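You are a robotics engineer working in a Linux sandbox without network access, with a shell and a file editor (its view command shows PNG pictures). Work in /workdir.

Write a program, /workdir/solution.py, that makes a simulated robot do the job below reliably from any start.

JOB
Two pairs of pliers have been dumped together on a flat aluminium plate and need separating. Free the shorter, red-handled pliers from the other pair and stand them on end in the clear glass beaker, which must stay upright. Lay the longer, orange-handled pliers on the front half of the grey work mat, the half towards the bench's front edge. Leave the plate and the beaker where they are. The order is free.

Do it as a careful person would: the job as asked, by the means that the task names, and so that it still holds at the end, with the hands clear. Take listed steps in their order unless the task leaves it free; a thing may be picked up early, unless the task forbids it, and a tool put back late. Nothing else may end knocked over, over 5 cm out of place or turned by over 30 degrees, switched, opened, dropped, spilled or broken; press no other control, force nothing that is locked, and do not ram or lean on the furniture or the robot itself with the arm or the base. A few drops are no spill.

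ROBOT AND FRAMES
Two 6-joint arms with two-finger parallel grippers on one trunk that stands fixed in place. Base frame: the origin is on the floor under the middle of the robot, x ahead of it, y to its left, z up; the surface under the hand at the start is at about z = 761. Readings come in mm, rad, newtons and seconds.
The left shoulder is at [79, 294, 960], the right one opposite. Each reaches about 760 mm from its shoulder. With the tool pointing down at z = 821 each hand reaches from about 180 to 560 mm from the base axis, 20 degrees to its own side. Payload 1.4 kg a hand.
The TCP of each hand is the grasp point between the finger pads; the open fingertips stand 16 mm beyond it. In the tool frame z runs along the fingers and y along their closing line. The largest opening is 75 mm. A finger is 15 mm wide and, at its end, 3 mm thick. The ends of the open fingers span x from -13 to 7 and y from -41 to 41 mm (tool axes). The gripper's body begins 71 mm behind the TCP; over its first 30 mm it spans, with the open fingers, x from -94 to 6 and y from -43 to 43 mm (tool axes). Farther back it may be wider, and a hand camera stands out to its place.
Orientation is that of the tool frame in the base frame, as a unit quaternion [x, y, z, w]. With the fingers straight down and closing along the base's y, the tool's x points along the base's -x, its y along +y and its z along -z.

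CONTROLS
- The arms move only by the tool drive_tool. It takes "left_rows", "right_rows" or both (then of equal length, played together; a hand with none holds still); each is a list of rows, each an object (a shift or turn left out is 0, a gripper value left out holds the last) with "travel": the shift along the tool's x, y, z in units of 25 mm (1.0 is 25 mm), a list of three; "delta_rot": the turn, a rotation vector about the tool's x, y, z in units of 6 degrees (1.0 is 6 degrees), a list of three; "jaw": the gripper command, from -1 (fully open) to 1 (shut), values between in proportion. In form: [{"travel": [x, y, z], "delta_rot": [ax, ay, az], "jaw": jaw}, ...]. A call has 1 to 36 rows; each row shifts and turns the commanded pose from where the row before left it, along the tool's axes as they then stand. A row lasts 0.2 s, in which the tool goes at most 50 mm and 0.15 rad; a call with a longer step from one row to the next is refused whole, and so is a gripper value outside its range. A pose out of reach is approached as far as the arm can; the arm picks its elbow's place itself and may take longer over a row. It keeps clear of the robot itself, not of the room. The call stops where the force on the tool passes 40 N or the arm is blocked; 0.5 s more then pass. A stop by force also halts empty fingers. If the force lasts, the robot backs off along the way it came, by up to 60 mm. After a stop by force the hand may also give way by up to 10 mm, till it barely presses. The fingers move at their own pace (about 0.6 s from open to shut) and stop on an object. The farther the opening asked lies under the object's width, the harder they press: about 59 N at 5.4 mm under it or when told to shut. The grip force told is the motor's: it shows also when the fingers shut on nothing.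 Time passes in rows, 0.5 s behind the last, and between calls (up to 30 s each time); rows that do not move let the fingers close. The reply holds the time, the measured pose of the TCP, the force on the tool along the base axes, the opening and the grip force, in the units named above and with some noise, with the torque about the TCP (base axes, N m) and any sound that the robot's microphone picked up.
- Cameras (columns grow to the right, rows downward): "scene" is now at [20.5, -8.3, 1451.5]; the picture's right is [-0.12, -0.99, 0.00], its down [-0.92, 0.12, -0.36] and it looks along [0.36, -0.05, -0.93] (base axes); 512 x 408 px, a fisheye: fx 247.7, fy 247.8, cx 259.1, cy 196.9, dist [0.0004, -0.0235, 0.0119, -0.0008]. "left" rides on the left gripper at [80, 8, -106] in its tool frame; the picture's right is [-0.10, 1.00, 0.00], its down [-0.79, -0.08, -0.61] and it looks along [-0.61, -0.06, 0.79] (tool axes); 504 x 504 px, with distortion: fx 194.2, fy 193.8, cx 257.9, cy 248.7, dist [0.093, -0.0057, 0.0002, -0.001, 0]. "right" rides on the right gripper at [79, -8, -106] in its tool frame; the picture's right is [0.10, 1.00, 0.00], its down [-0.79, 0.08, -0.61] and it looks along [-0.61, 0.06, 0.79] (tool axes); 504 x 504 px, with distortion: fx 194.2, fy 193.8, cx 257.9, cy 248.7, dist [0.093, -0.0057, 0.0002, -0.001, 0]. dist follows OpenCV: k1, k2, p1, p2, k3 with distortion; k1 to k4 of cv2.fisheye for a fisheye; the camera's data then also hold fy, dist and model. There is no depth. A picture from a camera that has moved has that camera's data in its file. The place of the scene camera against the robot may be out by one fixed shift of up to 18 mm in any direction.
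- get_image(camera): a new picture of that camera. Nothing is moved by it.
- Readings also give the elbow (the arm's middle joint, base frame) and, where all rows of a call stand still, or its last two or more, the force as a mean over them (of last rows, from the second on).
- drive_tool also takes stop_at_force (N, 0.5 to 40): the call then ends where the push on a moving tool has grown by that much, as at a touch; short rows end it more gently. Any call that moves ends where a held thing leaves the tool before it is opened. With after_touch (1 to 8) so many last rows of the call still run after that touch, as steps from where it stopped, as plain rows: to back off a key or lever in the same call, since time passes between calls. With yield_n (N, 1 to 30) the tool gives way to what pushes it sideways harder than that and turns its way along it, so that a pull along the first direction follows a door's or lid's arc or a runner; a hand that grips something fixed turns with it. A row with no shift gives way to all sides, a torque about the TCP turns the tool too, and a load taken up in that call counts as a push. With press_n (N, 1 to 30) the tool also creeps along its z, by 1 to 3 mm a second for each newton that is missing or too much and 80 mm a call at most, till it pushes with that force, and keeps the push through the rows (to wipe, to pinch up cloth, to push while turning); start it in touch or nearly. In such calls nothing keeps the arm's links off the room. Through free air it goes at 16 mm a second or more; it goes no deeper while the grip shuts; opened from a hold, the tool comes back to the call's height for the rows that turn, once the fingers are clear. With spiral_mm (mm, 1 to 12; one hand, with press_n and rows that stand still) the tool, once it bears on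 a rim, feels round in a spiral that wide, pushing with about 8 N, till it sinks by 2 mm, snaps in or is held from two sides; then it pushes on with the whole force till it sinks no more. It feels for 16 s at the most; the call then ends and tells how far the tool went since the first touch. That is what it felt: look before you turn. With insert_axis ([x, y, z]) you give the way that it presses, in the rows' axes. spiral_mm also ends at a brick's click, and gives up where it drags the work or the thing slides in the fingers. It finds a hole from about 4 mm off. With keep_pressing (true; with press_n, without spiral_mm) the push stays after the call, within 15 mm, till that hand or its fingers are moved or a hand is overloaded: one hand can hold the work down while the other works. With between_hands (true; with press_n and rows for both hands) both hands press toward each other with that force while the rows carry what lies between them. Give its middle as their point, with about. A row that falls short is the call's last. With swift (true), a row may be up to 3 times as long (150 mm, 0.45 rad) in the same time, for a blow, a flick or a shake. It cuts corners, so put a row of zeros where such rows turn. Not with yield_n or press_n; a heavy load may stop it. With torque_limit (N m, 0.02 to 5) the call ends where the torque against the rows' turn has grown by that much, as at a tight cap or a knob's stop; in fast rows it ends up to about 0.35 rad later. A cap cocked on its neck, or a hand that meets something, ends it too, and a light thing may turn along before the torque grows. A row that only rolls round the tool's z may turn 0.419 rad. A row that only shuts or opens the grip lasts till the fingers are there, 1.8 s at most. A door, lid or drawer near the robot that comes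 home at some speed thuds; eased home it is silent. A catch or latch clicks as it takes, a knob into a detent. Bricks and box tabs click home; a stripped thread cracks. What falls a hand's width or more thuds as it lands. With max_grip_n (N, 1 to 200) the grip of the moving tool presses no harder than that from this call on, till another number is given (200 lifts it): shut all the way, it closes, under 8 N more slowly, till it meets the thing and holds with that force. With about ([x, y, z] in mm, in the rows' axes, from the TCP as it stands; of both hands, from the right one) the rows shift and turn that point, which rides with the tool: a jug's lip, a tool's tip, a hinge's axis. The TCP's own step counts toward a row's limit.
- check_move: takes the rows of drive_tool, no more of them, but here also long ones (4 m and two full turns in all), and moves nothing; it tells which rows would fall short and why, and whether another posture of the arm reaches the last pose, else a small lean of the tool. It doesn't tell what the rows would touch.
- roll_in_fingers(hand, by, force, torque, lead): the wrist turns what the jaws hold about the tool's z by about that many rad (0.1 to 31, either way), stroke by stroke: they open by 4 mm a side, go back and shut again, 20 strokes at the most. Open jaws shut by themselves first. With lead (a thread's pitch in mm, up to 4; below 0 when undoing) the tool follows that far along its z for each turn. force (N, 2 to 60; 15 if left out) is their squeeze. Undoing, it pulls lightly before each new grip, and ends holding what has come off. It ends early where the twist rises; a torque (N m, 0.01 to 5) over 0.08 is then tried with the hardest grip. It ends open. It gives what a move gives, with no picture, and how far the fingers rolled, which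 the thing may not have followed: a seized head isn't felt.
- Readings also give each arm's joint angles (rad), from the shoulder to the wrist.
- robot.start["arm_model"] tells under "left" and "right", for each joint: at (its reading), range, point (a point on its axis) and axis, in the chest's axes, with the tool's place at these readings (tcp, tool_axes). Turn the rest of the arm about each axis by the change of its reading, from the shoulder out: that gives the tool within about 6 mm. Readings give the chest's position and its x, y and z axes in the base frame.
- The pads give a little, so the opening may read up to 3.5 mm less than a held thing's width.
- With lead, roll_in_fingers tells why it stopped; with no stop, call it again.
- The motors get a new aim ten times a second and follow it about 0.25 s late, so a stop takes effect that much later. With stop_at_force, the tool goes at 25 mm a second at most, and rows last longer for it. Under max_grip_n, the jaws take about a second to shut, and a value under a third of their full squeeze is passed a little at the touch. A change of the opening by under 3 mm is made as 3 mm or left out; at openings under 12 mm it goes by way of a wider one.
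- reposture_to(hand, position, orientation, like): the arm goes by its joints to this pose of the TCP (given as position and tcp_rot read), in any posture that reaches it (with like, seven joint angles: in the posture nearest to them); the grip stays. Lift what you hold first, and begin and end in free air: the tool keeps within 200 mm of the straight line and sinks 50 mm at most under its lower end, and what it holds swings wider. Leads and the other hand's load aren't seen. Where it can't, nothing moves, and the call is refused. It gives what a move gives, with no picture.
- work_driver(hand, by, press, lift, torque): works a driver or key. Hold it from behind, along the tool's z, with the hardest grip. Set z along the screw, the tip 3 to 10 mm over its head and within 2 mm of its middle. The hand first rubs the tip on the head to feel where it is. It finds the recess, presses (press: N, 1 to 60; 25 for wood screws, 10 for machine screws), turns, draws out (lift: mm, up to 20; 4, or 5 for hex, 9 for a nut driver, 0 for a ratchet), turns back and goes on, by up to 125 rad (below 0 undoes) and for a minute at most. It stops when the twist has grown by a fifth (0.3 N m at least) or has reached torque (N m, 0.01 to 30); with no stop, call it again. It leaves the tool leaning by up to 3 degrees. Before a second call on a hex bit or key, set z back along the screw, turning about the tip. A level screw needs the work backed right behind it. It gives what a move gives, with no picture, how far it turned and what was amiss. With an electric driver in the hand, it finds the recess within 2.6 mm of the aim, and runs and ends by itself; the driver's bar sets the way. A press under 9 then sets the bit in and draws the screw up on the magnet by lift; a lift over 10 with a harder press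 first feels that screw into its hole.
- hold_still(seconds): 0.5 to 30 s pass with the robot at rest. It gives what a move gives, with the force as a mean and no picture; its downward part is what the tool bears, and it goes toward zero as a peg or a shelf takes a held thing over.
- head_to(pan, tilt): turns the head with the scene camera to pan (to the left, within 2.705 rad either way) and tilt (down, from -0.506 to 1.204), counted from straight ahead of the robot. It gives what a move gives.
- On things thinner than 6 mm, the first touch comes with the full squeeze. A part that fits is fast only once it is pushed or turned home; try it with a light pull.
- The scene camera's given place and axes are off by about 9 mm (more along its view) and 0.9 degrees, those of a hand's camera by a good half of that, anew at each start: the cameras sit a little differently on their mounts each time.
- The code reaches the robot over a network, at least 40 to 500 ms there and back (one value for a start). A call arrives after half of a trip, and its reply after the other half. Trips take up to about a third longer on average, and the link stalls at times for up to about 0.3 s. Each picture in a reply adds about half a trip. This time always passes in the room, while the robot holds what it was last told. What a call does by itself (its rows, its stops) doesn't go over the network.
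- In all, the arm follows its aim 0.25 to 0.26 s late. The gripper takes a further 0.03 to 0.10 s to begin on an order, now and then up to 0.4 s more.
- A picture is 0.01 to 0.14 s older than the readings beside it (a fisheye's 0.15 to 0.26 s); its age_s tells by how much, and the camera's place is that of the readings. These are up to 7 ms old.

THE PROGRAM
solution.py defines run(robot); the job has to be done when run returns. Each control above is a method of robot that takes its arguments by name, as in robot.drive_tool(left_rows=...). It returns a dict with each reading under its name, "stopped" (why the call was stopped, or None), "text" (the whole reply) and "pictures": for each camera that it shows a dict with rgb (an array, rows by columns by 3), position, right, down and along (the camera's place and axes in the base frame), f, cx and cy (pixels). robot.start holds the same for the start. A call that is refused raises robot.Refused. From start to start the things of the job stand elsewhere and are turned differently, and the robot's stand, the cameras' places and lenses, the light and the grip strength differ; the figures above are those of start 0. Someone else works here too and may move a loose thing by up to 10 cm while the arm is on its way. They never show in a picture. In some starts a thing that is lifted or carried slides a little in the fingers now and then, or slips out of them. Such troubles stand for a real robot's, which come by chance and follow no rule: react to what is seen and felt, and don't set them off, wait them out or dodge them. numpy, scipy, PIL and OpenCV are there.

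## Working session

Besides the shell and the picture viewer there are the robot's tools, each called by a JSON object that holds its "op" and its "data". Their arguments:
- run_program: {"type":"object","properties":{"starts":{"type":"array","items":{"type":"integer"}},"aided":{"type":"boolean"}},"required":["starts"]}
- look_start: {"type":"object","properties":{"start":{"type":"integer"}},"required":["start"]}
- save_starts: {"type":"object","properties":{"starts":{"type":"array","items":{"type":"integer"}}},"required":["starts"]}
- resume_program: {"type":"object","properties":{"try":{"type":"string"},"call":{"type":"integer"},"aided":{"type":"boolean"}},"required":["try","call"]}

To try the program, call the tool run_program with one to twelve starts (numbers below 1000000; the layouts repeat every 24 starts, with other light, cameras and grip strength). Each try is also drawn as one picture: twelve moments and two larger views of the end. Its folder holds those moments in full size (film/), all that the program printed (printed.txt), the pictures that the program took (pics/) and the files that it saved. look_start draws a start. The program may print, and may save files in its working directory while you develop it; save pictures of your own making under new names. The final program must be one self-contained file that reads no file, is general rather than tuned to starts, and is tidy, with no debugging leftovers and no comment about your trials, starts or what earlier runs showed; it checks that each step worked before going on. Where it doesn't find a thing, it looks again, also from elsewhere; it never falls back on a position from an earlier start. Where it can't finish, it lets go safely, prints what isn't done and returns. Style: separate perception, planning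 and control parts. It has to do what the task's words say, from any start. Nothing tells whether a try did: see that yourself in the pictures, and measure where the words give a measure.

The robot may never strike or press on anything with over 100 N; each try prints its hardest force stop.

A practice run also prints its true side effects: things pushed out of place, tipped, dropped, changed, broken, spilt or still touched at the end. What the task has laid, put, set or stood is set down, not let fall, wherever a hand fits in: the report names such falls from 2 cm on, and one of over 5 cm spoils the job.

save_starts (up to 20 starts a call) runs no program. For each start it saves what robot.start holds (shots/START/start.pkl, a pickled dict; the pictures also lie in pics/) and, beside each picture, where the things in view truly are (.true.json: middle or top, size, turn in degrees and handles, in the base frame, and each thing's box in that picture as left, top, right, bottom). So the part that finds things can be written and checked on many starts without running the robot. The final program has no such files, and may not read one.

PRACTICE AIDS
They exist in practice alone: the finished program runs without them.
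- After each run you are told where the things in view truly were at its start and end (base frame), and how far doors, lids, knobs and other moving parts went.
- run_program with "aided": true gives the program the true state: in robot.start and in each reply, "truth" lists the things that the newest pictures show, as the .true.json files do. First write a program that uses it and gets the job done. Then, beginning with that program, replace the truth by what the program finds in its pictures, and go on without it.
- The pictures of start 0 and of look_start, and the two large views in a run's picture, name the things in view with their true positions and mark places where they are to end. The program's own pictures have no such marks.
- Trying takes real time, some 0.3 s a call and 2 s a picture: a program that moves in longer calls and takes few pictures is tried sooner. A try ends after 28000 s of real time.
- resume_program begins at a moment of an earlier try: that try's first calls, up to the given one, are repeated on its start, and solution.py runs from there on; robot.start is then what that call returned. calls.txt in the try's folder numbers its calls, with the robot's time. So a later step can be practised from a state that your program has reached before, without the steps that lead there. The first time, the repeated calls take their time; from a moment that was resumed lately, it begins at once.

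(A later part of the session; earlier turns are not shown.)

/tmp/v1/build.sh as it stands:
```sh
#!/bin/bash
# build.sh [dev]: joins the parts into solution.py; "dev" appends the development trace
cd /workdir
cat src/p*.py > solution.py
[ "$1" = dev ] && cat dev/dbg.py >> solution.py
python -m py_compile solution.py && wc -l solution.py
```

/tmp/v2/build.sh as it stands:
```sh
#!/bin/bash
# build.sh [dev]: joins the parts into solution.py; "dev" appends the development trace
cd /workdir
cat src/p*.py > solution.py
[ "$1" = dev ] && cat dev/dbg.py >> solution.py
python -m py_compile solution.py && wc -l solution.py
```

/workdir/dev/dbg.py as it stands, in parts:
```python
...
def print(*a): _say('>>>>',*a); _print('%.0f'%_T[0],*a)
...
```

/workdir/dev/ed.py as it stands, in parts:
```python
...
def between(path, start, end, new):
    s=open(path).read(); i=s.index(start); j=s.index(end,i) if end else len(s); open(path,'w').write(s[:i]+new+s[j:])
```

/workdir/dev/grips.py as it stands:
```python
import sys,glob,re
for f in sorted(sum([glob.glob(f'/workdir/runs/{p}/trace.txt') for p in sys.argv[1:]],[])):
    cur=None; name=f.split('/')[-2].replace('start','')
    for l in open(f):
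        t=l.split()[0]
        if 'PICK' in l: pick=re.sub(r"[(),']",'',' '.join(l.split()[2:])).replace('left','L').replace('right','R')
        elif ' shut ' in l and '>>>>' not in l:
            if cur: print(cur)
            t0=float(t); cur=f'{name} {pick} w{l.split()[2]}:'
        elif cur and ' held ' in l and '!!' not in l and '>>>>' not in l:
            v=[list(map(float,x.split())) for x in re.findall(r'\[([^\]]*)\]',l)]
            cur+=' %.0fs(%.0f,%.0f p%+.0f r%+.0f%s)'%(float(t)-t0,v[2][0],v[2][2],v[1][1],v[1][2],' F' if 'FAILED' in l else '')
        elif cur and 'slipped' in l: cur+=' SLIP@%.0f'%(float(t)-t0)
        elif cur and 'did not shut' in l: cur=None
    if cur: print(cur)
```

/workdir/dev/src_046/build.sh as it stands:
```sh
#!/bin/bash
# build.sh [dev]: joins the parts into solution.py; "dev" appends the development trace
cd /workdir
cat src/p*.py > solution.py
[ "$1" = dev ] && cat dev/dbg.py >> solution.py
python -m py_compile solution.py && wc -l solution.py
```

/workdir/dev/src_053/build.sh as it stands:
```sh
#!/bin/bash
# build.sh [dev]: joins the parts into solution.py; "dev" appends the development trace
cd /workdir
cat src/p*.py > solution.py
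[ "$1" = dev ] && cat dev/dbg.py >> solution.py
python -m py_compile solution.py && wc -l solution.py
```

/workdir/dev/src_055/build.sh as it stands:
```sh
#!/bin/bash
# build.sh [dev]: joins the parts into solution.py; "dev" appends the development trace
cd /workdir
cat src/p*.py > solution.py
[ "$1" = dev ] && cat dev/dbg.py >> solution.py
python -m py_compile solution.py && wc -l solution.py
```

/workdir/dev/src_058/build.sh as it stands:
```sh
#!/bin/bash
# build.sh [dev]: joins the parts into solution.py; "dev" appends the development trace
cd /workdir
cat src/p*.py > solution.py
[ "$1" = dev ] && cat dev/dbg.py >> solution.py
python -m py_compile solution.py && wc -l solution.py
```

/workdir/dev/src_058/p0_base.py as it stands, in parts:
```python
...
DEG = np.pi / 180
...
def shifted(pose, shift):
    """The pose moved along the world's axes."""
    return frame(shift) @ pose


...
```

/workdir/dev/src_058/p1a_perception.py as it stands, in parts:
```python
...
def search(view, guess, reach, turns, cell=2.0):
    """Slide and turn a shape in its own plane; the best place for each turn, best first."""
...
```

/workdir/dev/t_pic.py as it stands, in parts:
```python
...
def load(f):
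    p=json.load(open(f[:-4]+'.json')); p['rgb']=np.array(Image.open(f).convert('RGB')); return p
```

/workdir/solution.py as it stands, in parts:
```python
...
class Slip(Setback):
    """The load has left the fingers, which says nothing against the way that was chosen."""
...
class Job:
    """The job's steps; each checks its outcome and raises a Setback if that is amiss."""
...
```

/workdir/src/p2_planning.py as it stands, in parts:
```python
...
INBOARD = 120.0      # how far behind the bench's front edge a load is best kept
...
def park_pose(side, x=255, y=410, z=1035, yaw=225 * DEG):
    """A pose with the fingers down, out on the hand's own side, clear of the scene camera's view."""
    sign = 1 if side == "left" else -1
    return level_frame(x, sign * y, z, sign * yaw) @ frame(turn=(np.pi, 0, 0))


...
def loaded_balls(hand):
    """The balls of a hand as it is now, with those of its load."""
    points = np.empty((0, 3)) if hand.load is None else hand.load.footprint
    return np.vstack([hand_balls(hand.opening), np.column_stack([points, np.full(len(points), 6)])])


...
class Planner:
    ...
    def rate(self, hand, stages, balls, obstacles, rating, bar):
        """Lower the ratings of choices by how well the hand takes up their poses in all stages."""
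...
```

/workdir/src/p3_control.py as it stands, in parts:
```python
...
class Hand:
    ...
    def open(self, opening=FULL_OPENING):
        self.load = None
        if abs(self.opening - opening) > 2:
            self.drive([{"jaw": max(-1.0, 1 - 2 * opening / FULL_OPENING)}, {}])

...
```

View /workdir/dev/a.png

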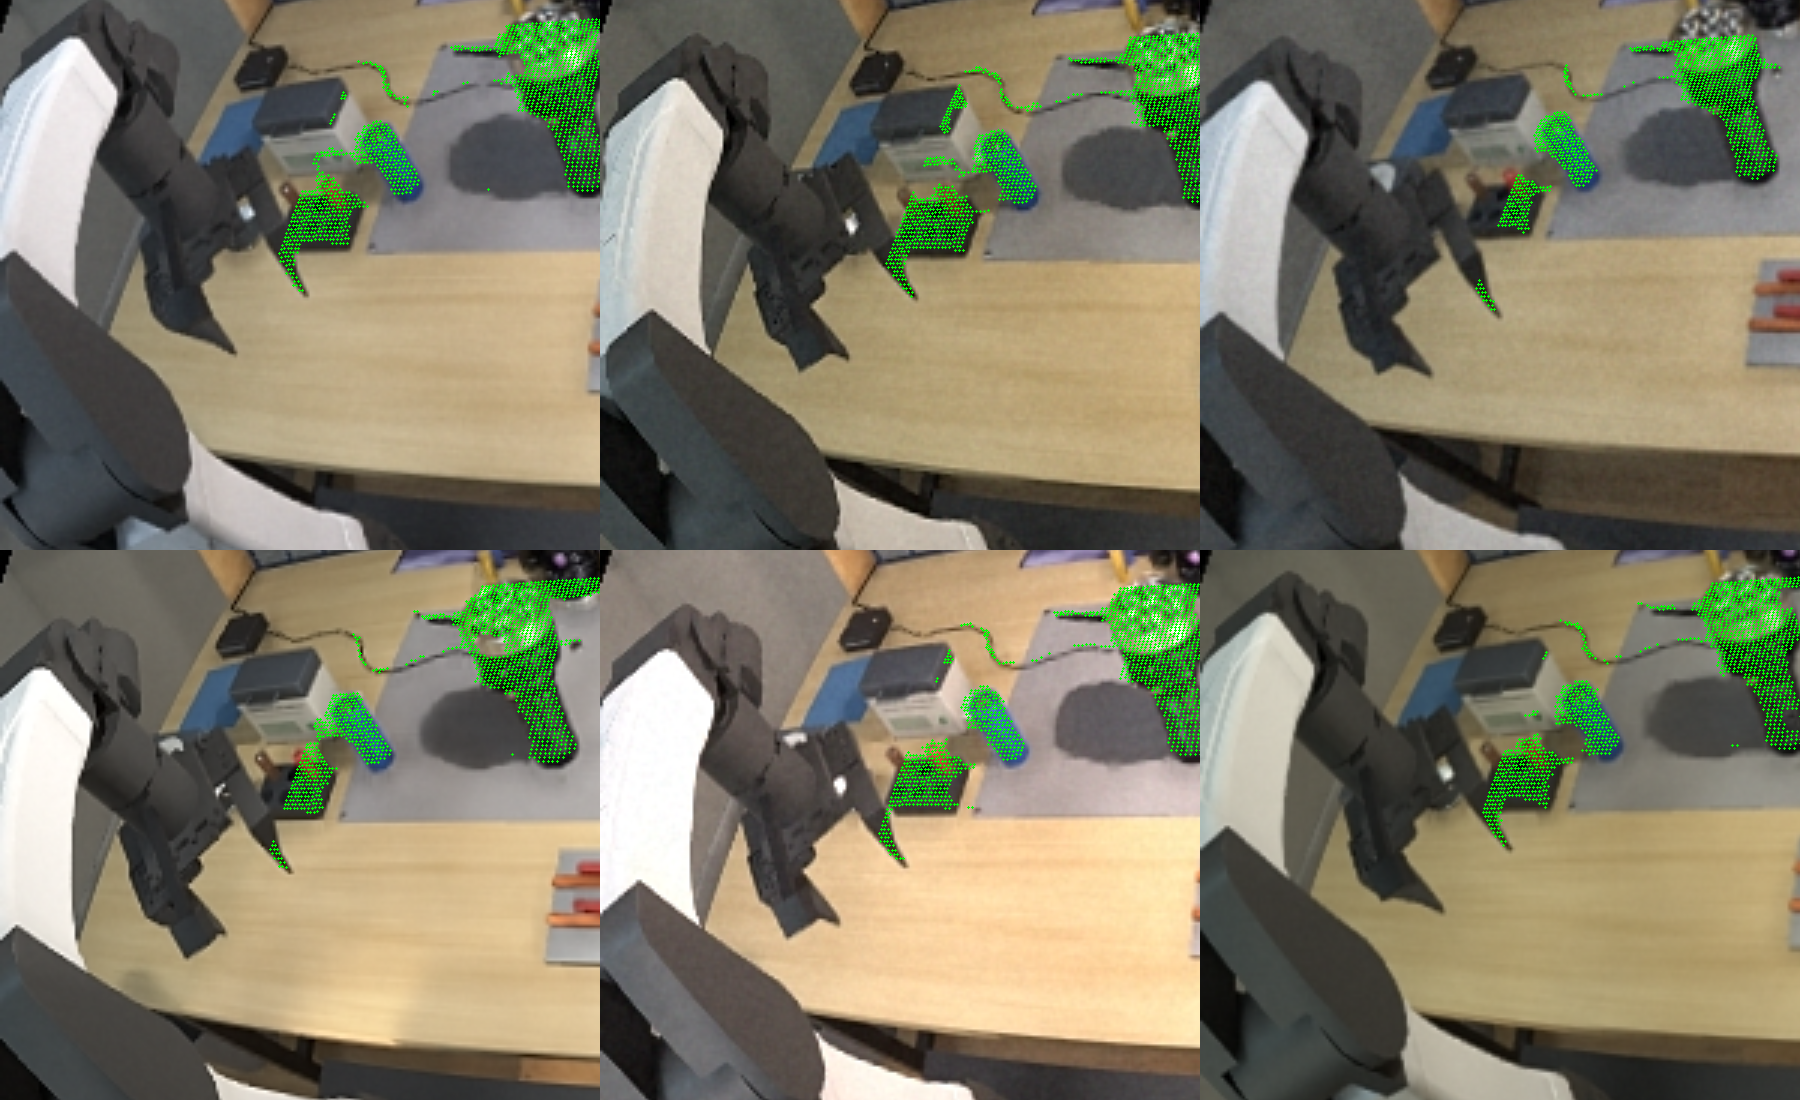

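```bash
cd /workdir; python3 - <<'E'
exec(open('dev/ed.py').read())
P='src/p2_planning.py'
between(P,'        if hand.load is not None:\n            low = park_pose','        return shifted(park_pose(hand.side), hand.offset)','''        for y in (500, 410) if hand.load else ():
            low = park_pose(hand.side, self.scene.front_edge + INBOARD, y, 920, 270 * DEG)
            if self.rate(hand, [low[None]], loaded_balls(hand), self.everything, [1], 0)[0] > 0.7:
                return low
''')
E
awk 'length>105' src/*.py; cd dev; time OMP_NUM_THREADS=1 python3 t_carry.py | sed 's/  */ /g' | grep -v plate | sort -k1,1 -s | sed 's/z 8.*|//'
```

```text
 orange left 0.60  park z920 max 1000 edge 254..121 min 81 len 570
 orange left 0.58  park z920 max 911 edge 323..121 min 120 len 394
 orange left 0.81  park z920 max 933 edge 234..121 min 91 len 462
 orange left 0.85  park z920 max 997 edge 249..122 min 63 len 438
 orange left 0.66  park z920 max 911 edge 259..121 min 103 len 338
 orange left 0.83  park z920 max 910 edge 258..121 min 83 len 352
 orange left 0.83  park z920 max 1049 edge 255..121 min 117 len 478
 orange right 0.63  park z920 max 1220 edge 263..121 min 121 len 1028
 orange left 0.58  park z920 max 911 edge 258..121 min 118 len 208
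 orange left 0.83  park z920 max 910 edge 260..121 min 121 len 225
 orange left 0.83  park z920 max 933 edge 262..121 min 90 len 446
 orange left 0.83  park z920 max 910 edge 258..121 min 121 len 160
 orange left 0.83  park z920 max 910 edge 269..121 min 103 len 337
 orange left 0.66  park z920 max 941 edge 263..121 min 121 len 491
 orange left 0.69  park z920 max 972 edge 240..122 min 47 len 480
 orange left 0.60  park z920 max 1048 edge 277..121 min 90 len 687
 orange left 0.58  park z920 max 901 edge 267..122 min 122 len 240
 orange left 0.83  park z920 max 932 edge 259..121 min 101 len 419
 orange left 0.85  park z920 max 924 edge 265..122 min 101 len 355
 orange left 0.83  park z920 max 1003 edge 238..121 min 78 len 477
 orange left 0.61  park z920 max 1045 edge 270..122 min 90 len 693
 orange left 0.83  park z920 max 945 edge 271..122 min 109 len 508
 red left 1.02  park z920 max 999 edge 167..121 min 85 len 651
 red left 1.02  park z920 max 999 edge 160..121 min 121 len 538
 red left 1.02  park z920 max 999 edge 193..121 min 118 len 526
 red left 1.03  park z920 max 1013 edge 150..122 min 122 len 528
 red left 1.01  park z920 max 1005 edge 166..121 min 87 len 717
 red left 1.02  park z920 max 1008 edge 156..121 min 121 len 485
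 red left 1.02  park z920 max 999 edge 118..121 min 118 len 452
 red left 1.07  park z920 max 1021 edge 116..121 min 116 len 568
 red left 1.03  park z920 max 998 edge 173..121 min 121 len 533
 red left 1.02  park z920 max 1043 edge 134..121 min 121 len 584
 red left 1.02  park z920 max 999 edge 170..121 min 121 len 600
 red left 1.02  park z920 max 999 edge 178..121 min 121 len 428
 red left 1.02  park z920 max 1000 edge 83..121 min 83 len 571
 red left 1.02  park z920 max 999 edge 144..121 min 117 len 690
 red left 1.02  park z920 max 999 edge 165..122 min 122 len 560
 red left 1.03  park z920 max 1193 edge 109..121 min 109 len 1007
 red left 1.02  park z920 max 999 edge 187..122 min 122 len 493
 red left 1.02  park z920 max 1019 edge 139..121 min 121 len 658
 red left 0.44  park z920 max 1046 edge 160..122 min 122 len 567
 red left 1.02  park z920 max 1021 edge 142..121 min 121 len 610
 red left 1.02  park z920 max 999 edge 106..122 min 80 len 697
 red left 1.02  park z920 max 999 edge 204..122 min 122 len 523
real	1m59.910s
user	3m37.237s
sys	0m1.336s
```

```bash
cd /workdir; sed -i 's/for y in (500, 410) if hand.load/for y in (410, 500) if hand.load/' src/p2_planning.py; src/build.sh dev; sed -n '198,204p' runs/058_start136/calls.txt | cut -c1-120; echo; sed -n '105,111p' runs/058_start135/calls.txt | cut -c1-120; echo; sed -n '26,31p' runs/058_start132/calls.txt | cut -c1-120; cat dev/key.sh
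```

```text
1984 solution.py
198 366.1 s drive_tool
199 367.1 s drive_tool
200 367.4 s get_image
201 369.6 s drive_tool
202 370.8 s drive_tool
203 371.1 s get_image
204 373.3 s drive_tool

105 172.7 s drive_tool
106 172.7 s get_image
107 174.0 s drive_tool
108 174.8 s drive_tool
109 175.6 s drive_tool
110 176.3 s drive_tool
111 177.2 s drive_tool

26 53.8 s get_image
27 64.8 s drive_tool
28 67.0 s drive_tool
29 67.4 s get_image
30 71.1 s drive_tool
31 72.9 s drive_tool
#!/bin/bash
for d in /workdir/runs/$1*; do echo "== $(basename $d)"; grep -E "PICK|STAND|LAY|touch|shut|>>>>|!!|FAILED|SCENE${2:+|$2}" $d/trace.txt | sed -E 's/ +/ /g; s/fingers [0-9].*//' | cut -c1-190; done
```

```bash
cd /workdir; for r in 136 135 132; do echo $r $(grep head_to runs/058_start$r/calls.txt | awk '{print $1}' | tr '\n' ' '); ls runs/058_start$r/pics | grep scene.png | cut -c1-3 | tr '\n' ' '; echo; done
```

```text
136 3 24 57 91 120 149 171 223 242 269 287 315 342 364 400 430 473 496 514 541 567 634 661 696 745
000 005 031 072 113 146 178 202 257 277 305 324 353 381 404 441 472 516 539 557 584 610 678 705 741 791 
135 3 21 55 89 142 162 184 219 247 257 293 332 359 405
000 005 027 069 109 168 190 214 251 281 292 330 371 399 446 
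132 3 22 52 54 56 58 60 62 64 66 68 70 72 74 76 78 80 82 84 86 88 90 92 94 96 98 100 102 104 106 108 110 112 114 116 118 120 122 124 126 128 130 132 134 136 138 140 142 144 146 148 150 152 154 156 158 160 162 164 166 168 170 172 174 176 178 180 182 184 186 188 190 192 194 252 254 256
000 005 029 067 070 073 076 078 080 082 084 086 088 090 092 094 096 098 100 102 104 106 108 110 112 114 116 118 120 122 124 126 128 130 132 134 136 138 140 142 144 146 148 150 152 154 156 158 160 162 164 166 168 170 172 174 176 178 180 182 184 186 188 190 192 194 196 198 200 202 204 206 208 210 212 272 274 276 
```

{"op": "resume_program", "data": {"try": "058_start136", "call": 171}}

```text
start 136: the program ran to its end; ended at 571 s after 166 calls; force stops 0; side effects: none; picture: runs/059_start136/film.png
truly, at the start (base frame, mm): pliers middle [420.0, 35.0, 789.0], turned -91.0 degrees; beaker top [444.0, -166.0, 765.0], turned -94.0 degrees; water pump pliers middle [420.0, 29.0, 777.0], turned -90.0 degrees; grey work mat top [630.0, 165.0, 762.0], turned -90.0 degrees; aluminium cooling plate middle [420.0, 30.0, 765.0], turned -90.0 degrees; lab beaker middle [444.0, -164.0, 808.0], turned -94.0 degrees; big fan flashlight middle [623.0, 178.0, 882.0], turned 73.0 degrees; nail brush middle [560.0, -185.0, 778.0], turned -85.0 degrees; big fan flashlight tail cap middle [624.0, 178.0, 772.0], turned 73.0 degrees; cotton swab middle [595.0, -95.0, 764.0], turned -10.0 degrees; solder spool middle [591.0, -296.0, 782.0], turned -60.0 degrees; cotton swab middle [642.0, -194.0, 763.0], turned 4.0 degrees; cotton swab middle [646.0, -172.0, 763.0], turned -3.0 degrees; led board middle [650.0, -85.0, 764.0], turned -90.0 degrees
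truly, at the end (base frame, mm): pliers middle [458.0, -160.0, 851.0], turned -101.0 degrees; beaker top [444.0, -166.0, 765.0], turned -94.0 degrees; water pump pliers middle [566.0, 253.0, 770.0], turned -92.0 degrees; grey work mat top [630.0, 165.0, 762.0], turned -90.0 degrees; lab beaker middle [444.0, -164.0, 808.0], turned -94.0 degrees; battery cell middle [582.0, 506.0, 799.0], turned -90.0 degrees; cell rack middle [565.0, 540.0, 776.0], turned -90.0 degrees; battery pack middle [620.0, 425.0, 816.0], turned 60.0 degrees; battery cell middle [582.0, 574.0, 799.0], turned -20.0 degrees; solder spool middle [591.0, -296.0, 782.0], turned -60.0 degrees; soldering iron cord middle [593.0, -500.0, 767.0]; big fan flashlight middle [623.0, 178.0, 882.0], turned 73.0 degrees
truly, parts that move: fine tweezers arm turns from 0 (shut) to 2 (open) degrees: -0 at the start, -0 to -0 on the way, -0 at the end; charger lid turns from 0 (shut) to 105 (open) degrees: -0 at the start, -0 to -0 on the way, -0 at the end; big fan flashlight button slides from 0 (shut) to 1 (open) mm: -0 at the start, -0 to -0 on the way, -0 at the end; big fan flashlight cooling fan turns from 0 (shut) to 360 (open) degrees: -0 at the start, -0 to -0 on the way, -0 at the end; black tweezers arm turns from 0 (shut) to 4 (open) degrees: -0 at the start, -0 to -0 on the way, -0 at the end
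T 570
```

{"op": "resume_program", "data": {"try": "058_start135", "call": 89}}

```text
start 135: the program ran to its end; ended at 298 s after 117 calls; force stops 0; side effects: none; picture: runs/060_start135/film.png
truly, at the start (base frame, mm): pliers middle [370.0, 35.0, 789.0], turned -91.0 degrees; water pump pliers middle [370.0, 29.0, 777.0], turned -90.0 degrees; grey work mat top [580.0, 165.0, 762.0], turned -90.0 degrees; lab beaker middle [355.0, -290.0, 808.0], turned -176.0 degrees; aluminium cooling plate middle [370.0, 30.0, 765.0], turned -90.0 degrees; nail brush middle [510.0, -185.0, 778.0], turned -85.0 degrees; battery cell middle [532.0, 506.0, 799.0], turned -90.0 degrees; cell rack middle [515.0, 540.0, 776.0], turned -90.0 degrees; cotton swab middle [545.0, -95.0, 764.0], turned -10.0 degrees; battery pack middle [570.0, 425.0, 816.0], turned 60.0 degrees; battery cell middle [532.0, 574.0, 799.0], turned -20.0 degrees; cotton swab middle [592.0, -194.0, 763.0], turned 4.0 degrees; cotton swab middle [596.0, -172.0, 763.0], turned -3.0 degrees; led board middle [600.0, -85.0, 764.0], turned -90.0 degrees; big fan flashlight cooling fan middle [537.0, 189.0, 940.0], turned to -0.0 degrees (shut 0.0, open 360.0); big fan flashlight button middle [540.0, 188.0, 910.0], slid to -0.0 (shut 0.0, open 1.0)
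truly, at the end (base frame, mm): pliers middle [363.0, -278.0, 851.0], turned -84.0 degrees; beaker top [353.0, -290.0, 765.0], turned -176.0 degrees; water pump pliers middle [535.0, 59.0, 770.0], turned -79.0 degrees; grey work mat top [580.0, 165.0, 762.0], turned -90.0 degrees; lab beaker middle [355.0, -290.0, 808.0], turned -176.0 degrees; battery cell middle [532.0, 506.0, 799.0], turned -90.0 degrees; battery pack middle [570.0, 425.0, 816.0], turned 60.0 degrees; cell rack middle [515.0, 540.0, 776.0], turned -90.0 degrees; solder spool middle [541.0, -296.0, 782.0], turned -60.0 degrees; battery cell middle [532.0, 574.0, 799.0], turned -20.0 degrees; soldering iron cord middle [543.0, -500.0, 767.0]; big fan flashlight middle [573.0, 178.0, 882.0], turned 73.0 degrees; nail brush middle [510.0, -185.0, 778.0], turned -85.0 degrees; soldering iron middle [644.0, -380.0, 807.0], turned 0.0 degrees; alcohol bottle cap middle [525.0, -735.0, 894.0], turned -80.0 degrees
truly, parts that move: big fan flashlight cooling fan turns from 0 (shut) to 360 (open) degrees: -0 at the start, -0 to -0 on the way, -0 at the end; big fan flashlight button slides from 0 (shut) to 1 (open) mm: -0 at the start, -0 to -0 on the way, -0 at the end; fine tweezers arm turns from 0 (shut) to 2 (open) degrees: -0 at the start, -0 to -0 on the way, -0 at the end; charger go key slides from 0 (shut) to 2 (open) mm: -0 at the start, -0 to -0 on the way, -0 at the end; charger lid turns from 0 (shut) to 105 (open) degrees: -0 at the start, -0 to -0 on the way, -0 at the end
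T 298
```

{"op": "resume_program", "data": {"try": "058_start132", "call": 22}}

```text
start 132: the program ran to its end; ended at 847 s after 450 calls; force stops 0; side effects: none; picture: runs/061_start132/film.png
truly, at the start (base frame, mm): pliers middle [420.0, 85.0, 789.0], turned -91.0 degrees; beaker top [326.0, -238.0, 765.0], turned 119.0 degrees; water pump pliers middle [420.0, 79.0, 777.0], turned -90.0 degrees; grey work mat top [630.0, 215.0, 762.0], turned -90.0 degrees; lab beaker middle [327.0, -240.0, 808.0], turned 119.0 degrees; aluminium cooling plate middle [420.0, 80.0, 765.0], turned -90.0 degrees; big fan flashlight button middle [590.0, 238.0, 910.0], slid to -0.0 (shut 0.0, open 1.0); nail brush middle [560.0, -135.0, 778.0], turned -85.0 degrees; big fan flashlight middle [623.0, 228.0, 882.0], turned 73.0 degrees; solder spool middle [591.0, -246.0, 782.0], turned -60.0 degrees; cotton swab middle [595.0, -45.0, 764.0], turned -10.0 degrees; big fan flashlight tail cap middle [624.0, 228.0, 772.0], turned 73.0 degrees; cotton swab middle [642.0, -144.0, 763.0], turned 4.0 degrees; cotton swab middle [646.0, -122.0, 763.0], turned -3.0 degrees; led board middle [650.0, -35.0, 764.0], turned -90.0 degrees; fine tweezers arm middle [684.0, -54.0, 765.0], turned to -0.0 degrees (shut 0.0, open 2.0)
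truly, at the end (base frame, mm): pliers middle [340.0, -234.0, 850.0], turned -109.0 degrees; water pump pliers middle [567.0, 110.0, 770.0], turned 92.0 degrees; grey work mat top [630.0, 215.0, 762.0], turned -90.0 degrees; lab beaker middle [327.0, -240.0, 808.0], turned 120.0 degrees; big fan flashlight middle [623.0, 228.0, 882.0], turned 73.0 degrees; battery cell middle [582.0, 556.0, 799.0], turned -90.0 degrees; battery pack middle [620.0, 475.0, 816.0], turned 60.0 degrees; soldering iron cord middle [593.0, -450.0, 767.0]; cell rack middle [565.0, 590.0, 776.0], turned -90.0 degrees; alcohol bottle cap middle [575.0, -685.0, 894.0], turned -80.0 degrees; solder spool middle [591.0, -246.0, 782.0], turned -60.0 degrees
truly, parts that move: big fan flashlight button slides from 0 (shut) to 1 (open) mm: -0 at the start, -0 to -0 on the way, -0 at the end; fine tweezers arm turns from 0 (shut) to 2 (open) degrees: -0 at the start, -0 to -0 on the way, -0 at the end; big fan flashlight cooling fan turns from 0 (shut) to 360 (open) degrees: -0 at the start, -0 to -0 on the way, -0 at the end; charger lid turns from 0 (shut) to 105 (open) degrees: -0 at the start, -0 to -0 on the way, -0 at the end; charger go key slides from 0 (shut) to 2 (open) mm: -0 at the start, -0 to -0 on the way, -0 at the end
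120 Setback: the fingers did not shut on the red pliers alone.
177 Setback: the fingers do not get round the red pliers.
406 Setback: the orange pliers have slipped out of the fingers.
428 Setback: the orange pliers are not where they were.
479 Setback: the orange pliers have slipped out of the fingers.
529 Setback: the orange pliers have slipped out of the fingers.
598 Setback: the orange pliers have slipped out of the fingers.
660 Setback: the orange pliers have slipped out of the fingers.
708 Setback: the orange pliers have slipped out of the fingers.
755 Setback: the orange pliers have slipped out of the fingers.
T 846
```

```bash
cd /workdir; dev/key.sh 061 | cut -c1-150 | grep -v "None$" | head -120; python3 dev/grips.py 061_start132 060_start135 059_start136
```

```text
== 061_start132
 47.3 #3 SCENE plate [409.5 77.6] rim [ 319.9 -240.6] stands False {'orange': [415, 116, 776, -91, 0, 71], 'red': [403, 124, 787, -90, -2, 85]}
 47.3 PICK red ['handles', 'finish'] ('0.63', 'left', 12, 1, 25, 7.8, 75)
 58.9 PICK red ['joint', 'put_aside'] ('0.60', 'left', 82, -1, 3, 3.8, 57)
 58.9 PICK red ['head', 'put_aside'] ('0.63', 'left', 96, -1, 3, 3.8, 55)
 72.2 #5 near FAILED 27/23 [413.4 115.4 775.1] [-90. -0.4 -0.1] splay 0.1
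 72.2 PICK red ['handles', 'finish'] ('0.32', 'left', 12, 1, 30, 7.5, 75)
112.5 shut 66.6 
120.4 >>>> Setback: the fingers did not shut on the red pliers alone.
130.6 #10 SCENE plate [409.1 78. ] rim [ 319.8 -240.6] stands False {'orange': [409, 118, 775, -89, 0, 75], 'red': [398, 123, 787, -87, -3, 93]}
130.6 PICK red ['handles', 'finish'] ('0.40', 'left', 12, 1, 25, 7.5, 75)
138.5 PICK red ['handles', 'put_aside'] ('0.30', 'left', 46, 1, 25, 7.2, 75)
138.5 PICK red ['joint', 'put_aside'] ('0.60', 'left', 82, -1, 3, -2.8, 57)
138.5 PICK red ['head', 'put_aside'] ('0.87', 'left', 96, -1, 3, -2.8, 55)
151.6 #12 near FAILED 20/19 [407.9 118.2 775.7] [-87.9 -0.4 -0.1] splay -0.0
151.6 PICK red ['handles', 'put_aside'] ('0.50', 'left', 30, -1, -10, 7.8, 75)
151.6 PICK red ['joint', 'put_aside'] ('0.60', 'left', 81, -1, 5, -2.8, 57)
151.6 PICK red ['head', 'put_aside'] ('0.73', 'left', 95, -1, 5, -2.8, 55)
177.4 >>>> Setback: the fingers do not get round the red pliers.
193.0 #17 SCENE plate [409. 78.2] rim [ 320.1 -240.9] stands False {'orange': [410, 119, 775, -89, 0, 78], 'red': [397, 124, 787, -87, -2, 92]}
193.0 PICK red ['handles', 'finish'] ('0.28', 'left', 12, 1, 25, 7.8, 75)
201.4 PICK red ['joint', 'put_aside'] ('0.60', 'left', 82, -1, 3, 3.8, 57)
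201.4 PICK red ['head', 'put_aside'] ('0.63', 'left', 96, -1, 3, 3.8, 55)
214.5 #19 near FAILED 21/20 [407.5 118.4 775.3] [-87.9 -0.5 -0.3] splay 0.1
214.5 PICK red ['handles', 'put_aside'] ('0.28', 'left', 46, 1, 25, 7.5, 75)
214.5 PICK red ['joint', 'put_aside'] ('0.60', 'left', 82, -1, 4, -3.0, 57)
214.5 PICK red ['head', 'put_aside'] ('0.79', 'left', 96, -1, 4, -3.0, 55)
233.6 shut 25.5 
237.9 LAY 1.02 (array([365.4, 296.4, 769. ]), array([-105., 0., 0.]))
259.1 touch True F 5.0 lowest z 773.5 ypr [-104.8 2.2 2.1] lag [-3.7 0. 4.1]
274.8 #28 SCENE plate [408.9 78.2] rim [ 319.8 -240.5] stands False {'orange': [410, 120, 776, -89, 0, 94], 'red': [388, 332, 769, -106, 0, 90]}
274.8 PICK red ['handles', 'finish'] ('1.02', 'left', 12, 1, 25, 0.0, 74)
283.4 PICK red ['handles', 'finish'] ('1.02', 'left', 12, 1, 25, 0.0, 74)
301.2 touch True F 3.7 tips z 763.9 lag [-1.6 0.6 11. ]
302.8 shut 54.1 
307.1 STAND 1.02 -98 dip 25
319.9 #34 rim FAILED
322.4 #35 rim FAILED
353.5 touch True F -0.6 lowest z 762.7 ypr [ -63.5 88.2 -145.4] lag [-9.5 4.1 -5.2]
368.9 #41 SCENE plate [409.3 77.5] rim [ 321. -241.] stands True {'orange': [411, 119, 776, -89, 0, 94]}
368.9 PICK orange ['handles', 'finish'] ('0.81', 'left', 50, 1, 12, 0.0, 74)
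380.4 PICK orange ['handles', 'finish'] ('0.83', 'left', 30, 1, 12, 0.0, 75)
399.4 touch True F 3.7 tips z 769.5 lag [-2.1 -0. 11.3]
401.5 shut 55.1 
405.6 !! drive_tool stopped in row 5 (left hand): the held thing left the tool; the commanded pose is now the measured one | []
405.6 >>>> Setback: the orange pliers have slipped out of the fingers.
411.9 #46 SCENE plate [409.7 78.5] rim [ 320.5 -240.5] stands True {'orange': [402, 131, 776, -87, 0, 94]}
411.9 PICK orange ['handles', 'finish'] ('0.80', 'left', 30, 1, 12, 0.0, 75)
424.8 PICK orange ['handles', 'finish'] ('0.78', 'left', 30, 1, 12, 0.0, 75)
428.1 >>>> Setback: the orange pliers are not where they were.
438.1 #49 SCENE plate [415.2 75.6] rim [ 321.3 -241.6] stands True {'orange': [428, 121, 776, -82, 0, 94]}
438.1 PICK orange ['handles', 'finish'] ('0.61', 'left', 30, -1, 0, 0.0, 74)
451.8 PICK orange ['handles', 'finish'] ('0.61', 'left', 30, -1, 0, 0.0, 74)
474.6 touch True F 2.6 tips z 771.5 lag [ 2.9 -3.3 10.1]
476.2 shut 54.7 
479.0 !! drive_tool stopped in row 7 (left hand): the held thing left the tool; the commanded pose is now the measured one | []
479.0 >>>> Setback: the orange pliers have slipped out of the fingers.
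487.4 #54 SCENE plate [416.2 76.3] rim [ 320.2 -240.7] stands True {'orange': [419, 125, 776, -81, 0, 94]}
487.4 PICK orange ['handles', 'finish'] ('0.61', 'left', 30, -1, 0, 0.0, 74)
502.4 PICK orange ['handles', 'finish'] ('0.61', 'left', 30, -1, 0, 0.0, 74)
523.0 touch True F 3.4 tips z 771.0 lag [-0.8 0. 11.8]
524.7 shut 54.7 
529.0 !! drive_tool stopped in row 4 (left hand): the held thing left the tool; the commanded pose is now the measured one | []
529.0 >>>> Setback: the orange pliers have slipped out of the fingers.
537.5 #59 SCENE plate [416.6 76.1] rim [ 320.3 -240.7] stands True {'orange': [412, 129, 776, -81, 0, 94]}
537.5 PICK orange ['handles', 'finish'] ('0.61', 'left', 30, -1, 0, 0.0, 74)
552.9 PICK orange ['handles', 'finish'] ('0.61', 'left', 30, -1, 0, 0.0, 74)
578.2 touch True F 4.2 tips z 770.3 lag [-0.4 1.2 11.5]
579.9 shut 54.7 
584.2 LAY 0.62 (array([553.7, 100.1, 775.7]), array([ 93., 0., -15.]))
598.3 !! drive_tool stopped in row 2 (left hand): the held thing left the tool; the commanded pose is now the measured one | []
598.3 >>>> Setback: the orange pliers have slipped out of the fingers.
606.4 #66 SCENE plate [419. 74.4] rim [ 325.7 -244.7] stands True {'orange': [521, 57, 769, 92, 0, 94]}
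606.4 PICK orange ['handles', 'finish'] ('0.51', 'left', 30, -1, 0, 0.0, 75)
621.3 #67 propped FAILED 86/94 [519.1 59.3 771.6] [93.7 1.1 -0.6]
621.3 PICK orange ['handles', 'finish'] ('0.64', 'left', 30, -1, 0, 0.0, 74)
625.5 #68 propped FAILED 69/77 [519.1 46.4 774.6] [93.9 -3.6 0.2]
632.2 #69 propped FAILED 69/77 [518.2 47.7 783.1] [93.5 3.6 -2.1]
635.6 #70 propped FAILED 65/76 [519.4 42.7 774.5] [94.1 -3.7 -1.1]
644.0 touch True F 2.7 tips z 767.8 lag [ 3.2 -2.1 14. ]
645.7 shut 55.8 
650.2 LAY 0.77 (array([556.6, 98.2, 775.7]), array([-87., 0., 15.]))
660.4 !! drive_tool stopped in row 35 (left hand): the held thing left the tool; the commanded pose is now the measured one | []
660.4 >>>> Setback: the orange pliers have slipped out of the fingers.
668.0 #72 SCENE plate [416.5 75.1] rim [ 321.1 -241.6] stands True {'orange': [440, 137, 774, -65, 2, 94]}
668.0 PICK orange ['handles', 'finish'] ('0.62', 'left', 30, -1, 0, 0.0, 75)
683.1 PICK orange ['handles', 'finish'] ('0.63', 'left', 30, -1, 0, 0.0, 74)
701.3 touch True F 3.9 tips z 770.9 lag [ 1.7 -0.8 12.8]
703.1 shut 55.1 
707.8 !! drive_tool stopped in row 6 (left hand): the held thing left the tool; the commanded pose is now the measured one | []
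707.8 >>>> Setback: the orange pliers have slipped out of the fingers.
715.6 #77 SCENE plate [416.7 75.7] rim [ 320.9 -241. ] stands True {'orange': [434, 144, 774, -63, 0, 94]}
715.6 PICK orange ['handles', 'finish'] ('0.63', 'left', 30, -1, 0, 0.0, 75)
730.1 PICK orange ['handles', 'finish'] ('0.63', 'left', 30, -1, 0, 0.0, 74)
749.0 touch True F 4.6 tips z 771.6 lag [ 3.6 -1.7 12.6]
750.6 shut 55.1 
755.2 !! drive_tool stopped in row 6 (left hand): the held thing left the tool; the commanded pose is now the measured one | []
755.2 >>>> Setback: the orange pliers have slipped out of the fingers.
762.7 #82 SCENE plate [416.4 76.1] rim [ 319.9 -240.6] stands True {'orange': [427, 150, 774, -63, 0, 94]}
762.7 PICK orange ['handles', 'finish'] ('0.61', 'left', 30, -1, 0, 0.0, 74)
777.4 PICK orange ['handles', 'finish'] ('0.61', 'left', 30, -1, 0, 0.0, 75)
798.6 touch True F 5.0 tips z 771.3 lag [ 1.5 -0.9 12.7]
800.2 shut 55.4 
804.5 LAY 0.64 (array([553.8, 96.1, 775.7]), array([ 93., 0., -15.]))
831.9 touch True F 6.8 lowest z 779.8 ypr [ 92.3 0.5 -14.9] lag [-9.6 1.1 11.8]
846.1 #92 SCENE plate [416.9 75.8] rim [ 321.2 -241.9] stands True {'orange': [559, 72, 769, 91, 0, 93]}
059_136 red [head put_aside] 0.30 L 96 -1 -18 7.0 56 w53.9: 4s(-39,16 p-0 r-0) 18s(-40,16 p+0 r+0) 22s(-40,16 p+0 r-0) 26s(-40,16 p+0 r-0) 39s(-40,17 p-2 r+0)
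059_136 red [handles finish] 1.02 L 12 1 25 0.0 75 w54.2: 4s(7,14 p-0 r+0) 13s(7,15 p+0 r+0) 17s(7,15 p+0 r+0) 22s(7,15 p-0 r+0) 25s(6,15 p-0 r+0) 37s(6,15 p-0 r+0)
059_136 orange [handles finish] 0.83 L 50 1 12 0.0 75 w52.8: 4s(50,11 p+0 r+0) 10s(48,9 p-3 r-0) 12s(48,9 p-0 r-0) 16s(48,9 p-0 r+0) 25s(48,9 p-0 r+0)
060_135 red [handles finish] 0.38 L -22 1 25 0.0 63 w54.3: 4s(-25,15 p-0 r+0) 16s(-25,15 p+1 r-0) 19s(-25,15 p+1 r+0) 24s(-25,15 p+0 r+0) 25s(-25,15 p+0 r+0) 34s(-25,15 p-0 r+0)
060_135 orange [handles finish] 0.60 L 30 -1 0 0.0 74 w55.2: 4s(29,10 p-1 r+0) 7s(29,10 p+0 r+0) 8s(29,10 p+0 r+0) 14s(29,10 p+0 r-0) 19s(29,10 p+0 r-0)
061_132 red [head put_aside] 0.79 L 96 -1 4 -3.0 55 w25.5: 4s(96,10 p-7 r-8) 10s(96,10 p+0 r-0) 12s(96,10 p-0 r-0) 16s(96,10 p-0 r+0) 26s(96,10 p-0 r+0)
061_132 red [handles finish] 1.02 L 12 1 25 0.0 74 w54.1: 4s(8,13 p-1 r+0) 17s(8,13 p+0 r-0) 20s(8,13 p+0 r-0) 24s(7,13 p-0 r-0) 28s(7,13 p+0 r-0) 35s(7,13 p+0 r+0) 38s(6,13 p+0 r+0) 51s(6,13 p+0 r+0)
061_132 orange [handles finish] 0.83 L 30 1 12 0.0 75 w55.1: SLIP@4
061_132 orange [handles finish] 0.61 L 30 -1 0 0.0 74 w54.7: SLIP@3
061_132 orange [handles finish] 0.61 L 30 -1 0 0.0 74 w54.7: SLIP@4
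061_132 orange [handles finish] 0.61 L 30 -1 0 0.0 74 w54.7: 4s(28,10 p+1 r-0) 16s(29,11 p+0 r-0) SLIP@18
061_132 orange [handles finish] 0.64 L 30 -1 0 0.0 74 w55.8: 4s(28,15 p-1 r-0) SLIP@15
061_132 orange [handles finish] 0.63 L 30 -1 0 0.0 74 w55.1: SLIP@5
061_132 orange [handles finish] 0.63 L 30 -1 0 0.0 74 w55.1: SLIP@5
061_132 orange [handles finish] 0.61 L 30 -1 0 0.0 75 w55.4: 4s(29,8 p-1 r+0) 15s(29,8 p+0 r-0) 17s(29,8 p+0 r+0) 20s(29,8 p+0 r-0) 32s(29,8 p-0 r-0)
```

```bash
cd /workdir; python3 dev/grips.py '01[5-9]_*' '02[0-2]_*' '03[1-9]_*' '04[04]_*' '05*' '06*' > /tmp/g.txt; python3 - <<'E'
import re,collections
rows=[]
for l in open('/tmp/g.txt'):
    m=re.match(r'(\d+)_(\d+) (\w+) \[(\w+) ?(\w*)\] [\d.]+ (\w) (-?\d+) (-?\d+) (-?\d+) \S+ \d+ w([\d.]+):(.*)',l)
    if m:
        run,st,sh,part,seq,side,pl,fa,ti,w,rest=m.groups()
        if rest.strip(): rows.append((int(st),sh,part,int(pl),int(fa),int(ti),float(w),int(re.search(r'SLIP@(\d+)',rest).group(1)) if 'SLIP' in rest else None))
prone={r[0] for r in rows if r[-1] is not None}
print(len(rows),len({r[0] for r in rows}),len(prone))
S=collections.defaultdict(list)
for r in rows:
    if r[0] in prone: S[r[1:6]].append(r[-1])
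for k,v in sorted(S.items()): print(k,len(v),sum(x is not None for x in v),sorted(x for x in v if x is not None))
E
```

```text
389 94 31
('orange', 'finish', 30, 1, 24) 1 0 []
('orange', 'finish', 50, 1, 12) 1 0 []
('orange', 'finish', 50, 1, 24) 1 0 []
('orange', 'handles', -15, 1, -10) 1 0 []
('orange', 'handles', 8, -1, 0) 4 3 [3, 3, 4]
('orange', 'handles', 8, -1, 12) 1 1 [2]
('orange', 'handles', 8, 1, 0) 1 1 [12]
('orange', 'handles', 8, 1, 12) 1 1 [5]
('orange', 'handles', 30, -1, -10) 1 0 []
('orange', 'handles', 30, -1, 0) 20 13 [2, 3, 4, 4, 4, 4, 4, 5, 5, 9, 9, 15, 18]
('orange', 'handles', 30, 1, 0) 3 2 [2, 4]
('orange', 'handles', 30, 1, 12) 20 10 [2, 3, 3, 3, 4, 4, 9, 9, 15, 22]
('orange', 'handles', 30, 1, 24) 2 0 []
('orange', 'handles', 50, -1, 0) 10 3 [3, 3, 4]
('orange', 'handles', 50, 1, 0) 4 0 []
('orange', 'handles', 50, 1, 12) 15 5 [2, 3, 4, 4, 5]
('orange', 'handles', 50, 1, 24) 12 7 [2, 2, 3, 4, 4, 4, 7]
('orange', 'handles', 66, 1, 0) 2 0 []
('red', 'finish', 4, 1, 12) 1 1 [4]
('red', 'finish', 12, 1, 12) 1 0 []
('red', 'finish', 12, 1, 20) 1 0 []
('red', 'finish', 12, 1, 25) 5 0 []
('red', 'handles', -6, -1, -22) 1 0 []
('red', 'handles', -6, 1, 30) 1 0 []
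('red', 'handles', 4, 1, 20) 2 0 []
('red', 'handles', 4, 1, 30) 5 2 [4, 4]
('red', 'handles', 12, 1, 12) 3 1 [4]
('red', 'handles', 12, 1, 20) 20 7 [2, 3, 3, 4, 4, 4, 4]
('red', 'handles', 12, 1, 25) 57 25 [2, 2, 3, 3, 3, 4, 4, 4, 4, 4, 4, 4, 4, 4, 4, 5, 5, 7, 7, 7, 7, 11, 20, 42, 62]
('red', 'handles', 12, 1, 30) 7 2 [4, 5]
('red', 'head', 95, -1, 5) 4 1 [4]
('red', 'head', 95, -1, 6) 2 1 [4]
('red', 'head', 95, -1, 7) 1 0 []
('red', 'head', 95, -1, 8) 1 0 []
('red', 'head', 95, -1, 9) 1 0 []
('red', 'head', 95, -1, 10) 1 1 [10]
('red', 'head', 95, -1, 11) 1 1 [4]
('red', 'head', 95, 1, 9) 1 0 []
('red', 'head', 96, -1, -12) 1 0 []
('red', 'head', 96, -1, 0) 11 2 [4, 10]
('red', 'head', 96, -1, 1) 4 0 []
('red', 'head', 96, -1, 2) 1 1 [16]
('red', 'head', 96, -1, 4) 2 1 [14]
('red', 'head', 96, -1, 5) 1 1 [4]
('red', 'head', 96, -1, 12) 10 0 []
('red', 'head', 96, -1, 20) 1 0 []
('red', 'head', 96, -1, 26) 1 1 [53]
('red', 'head', 96, -1, 31) 1 1 [4]
('red', 'head', 96, 1, 11) 1 0 []
('red', 'head', 96, 1, 14) 1 0 []
('red', 'head', 96, 1, 16) 1 1 [4]
('red', 'head', 96, 1, 21) 1 0 []
('red', 'head', 96, 1, 24) 1 0 []
('red', 'head', 96, 1, 25) 1 0 []
('red', 'head', 106, -1, 29) 1 1 [4]
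```

```bash
cd /workdir; cat > dev/exp_park.py <<'E'

_done=set(); _w=Job.watch
def _watch(j,h,planned):
    v=_w(j,h,planned)
    if h.load.shape.cue not in _done:
        _done.add(h.load.shape.cue); raise Slip('induced')
    return v
Job.watch=_watch
E
src/build.sh dev; cat dev/exp_park.py >> solution.py
```

```text
1984 solution.py
```

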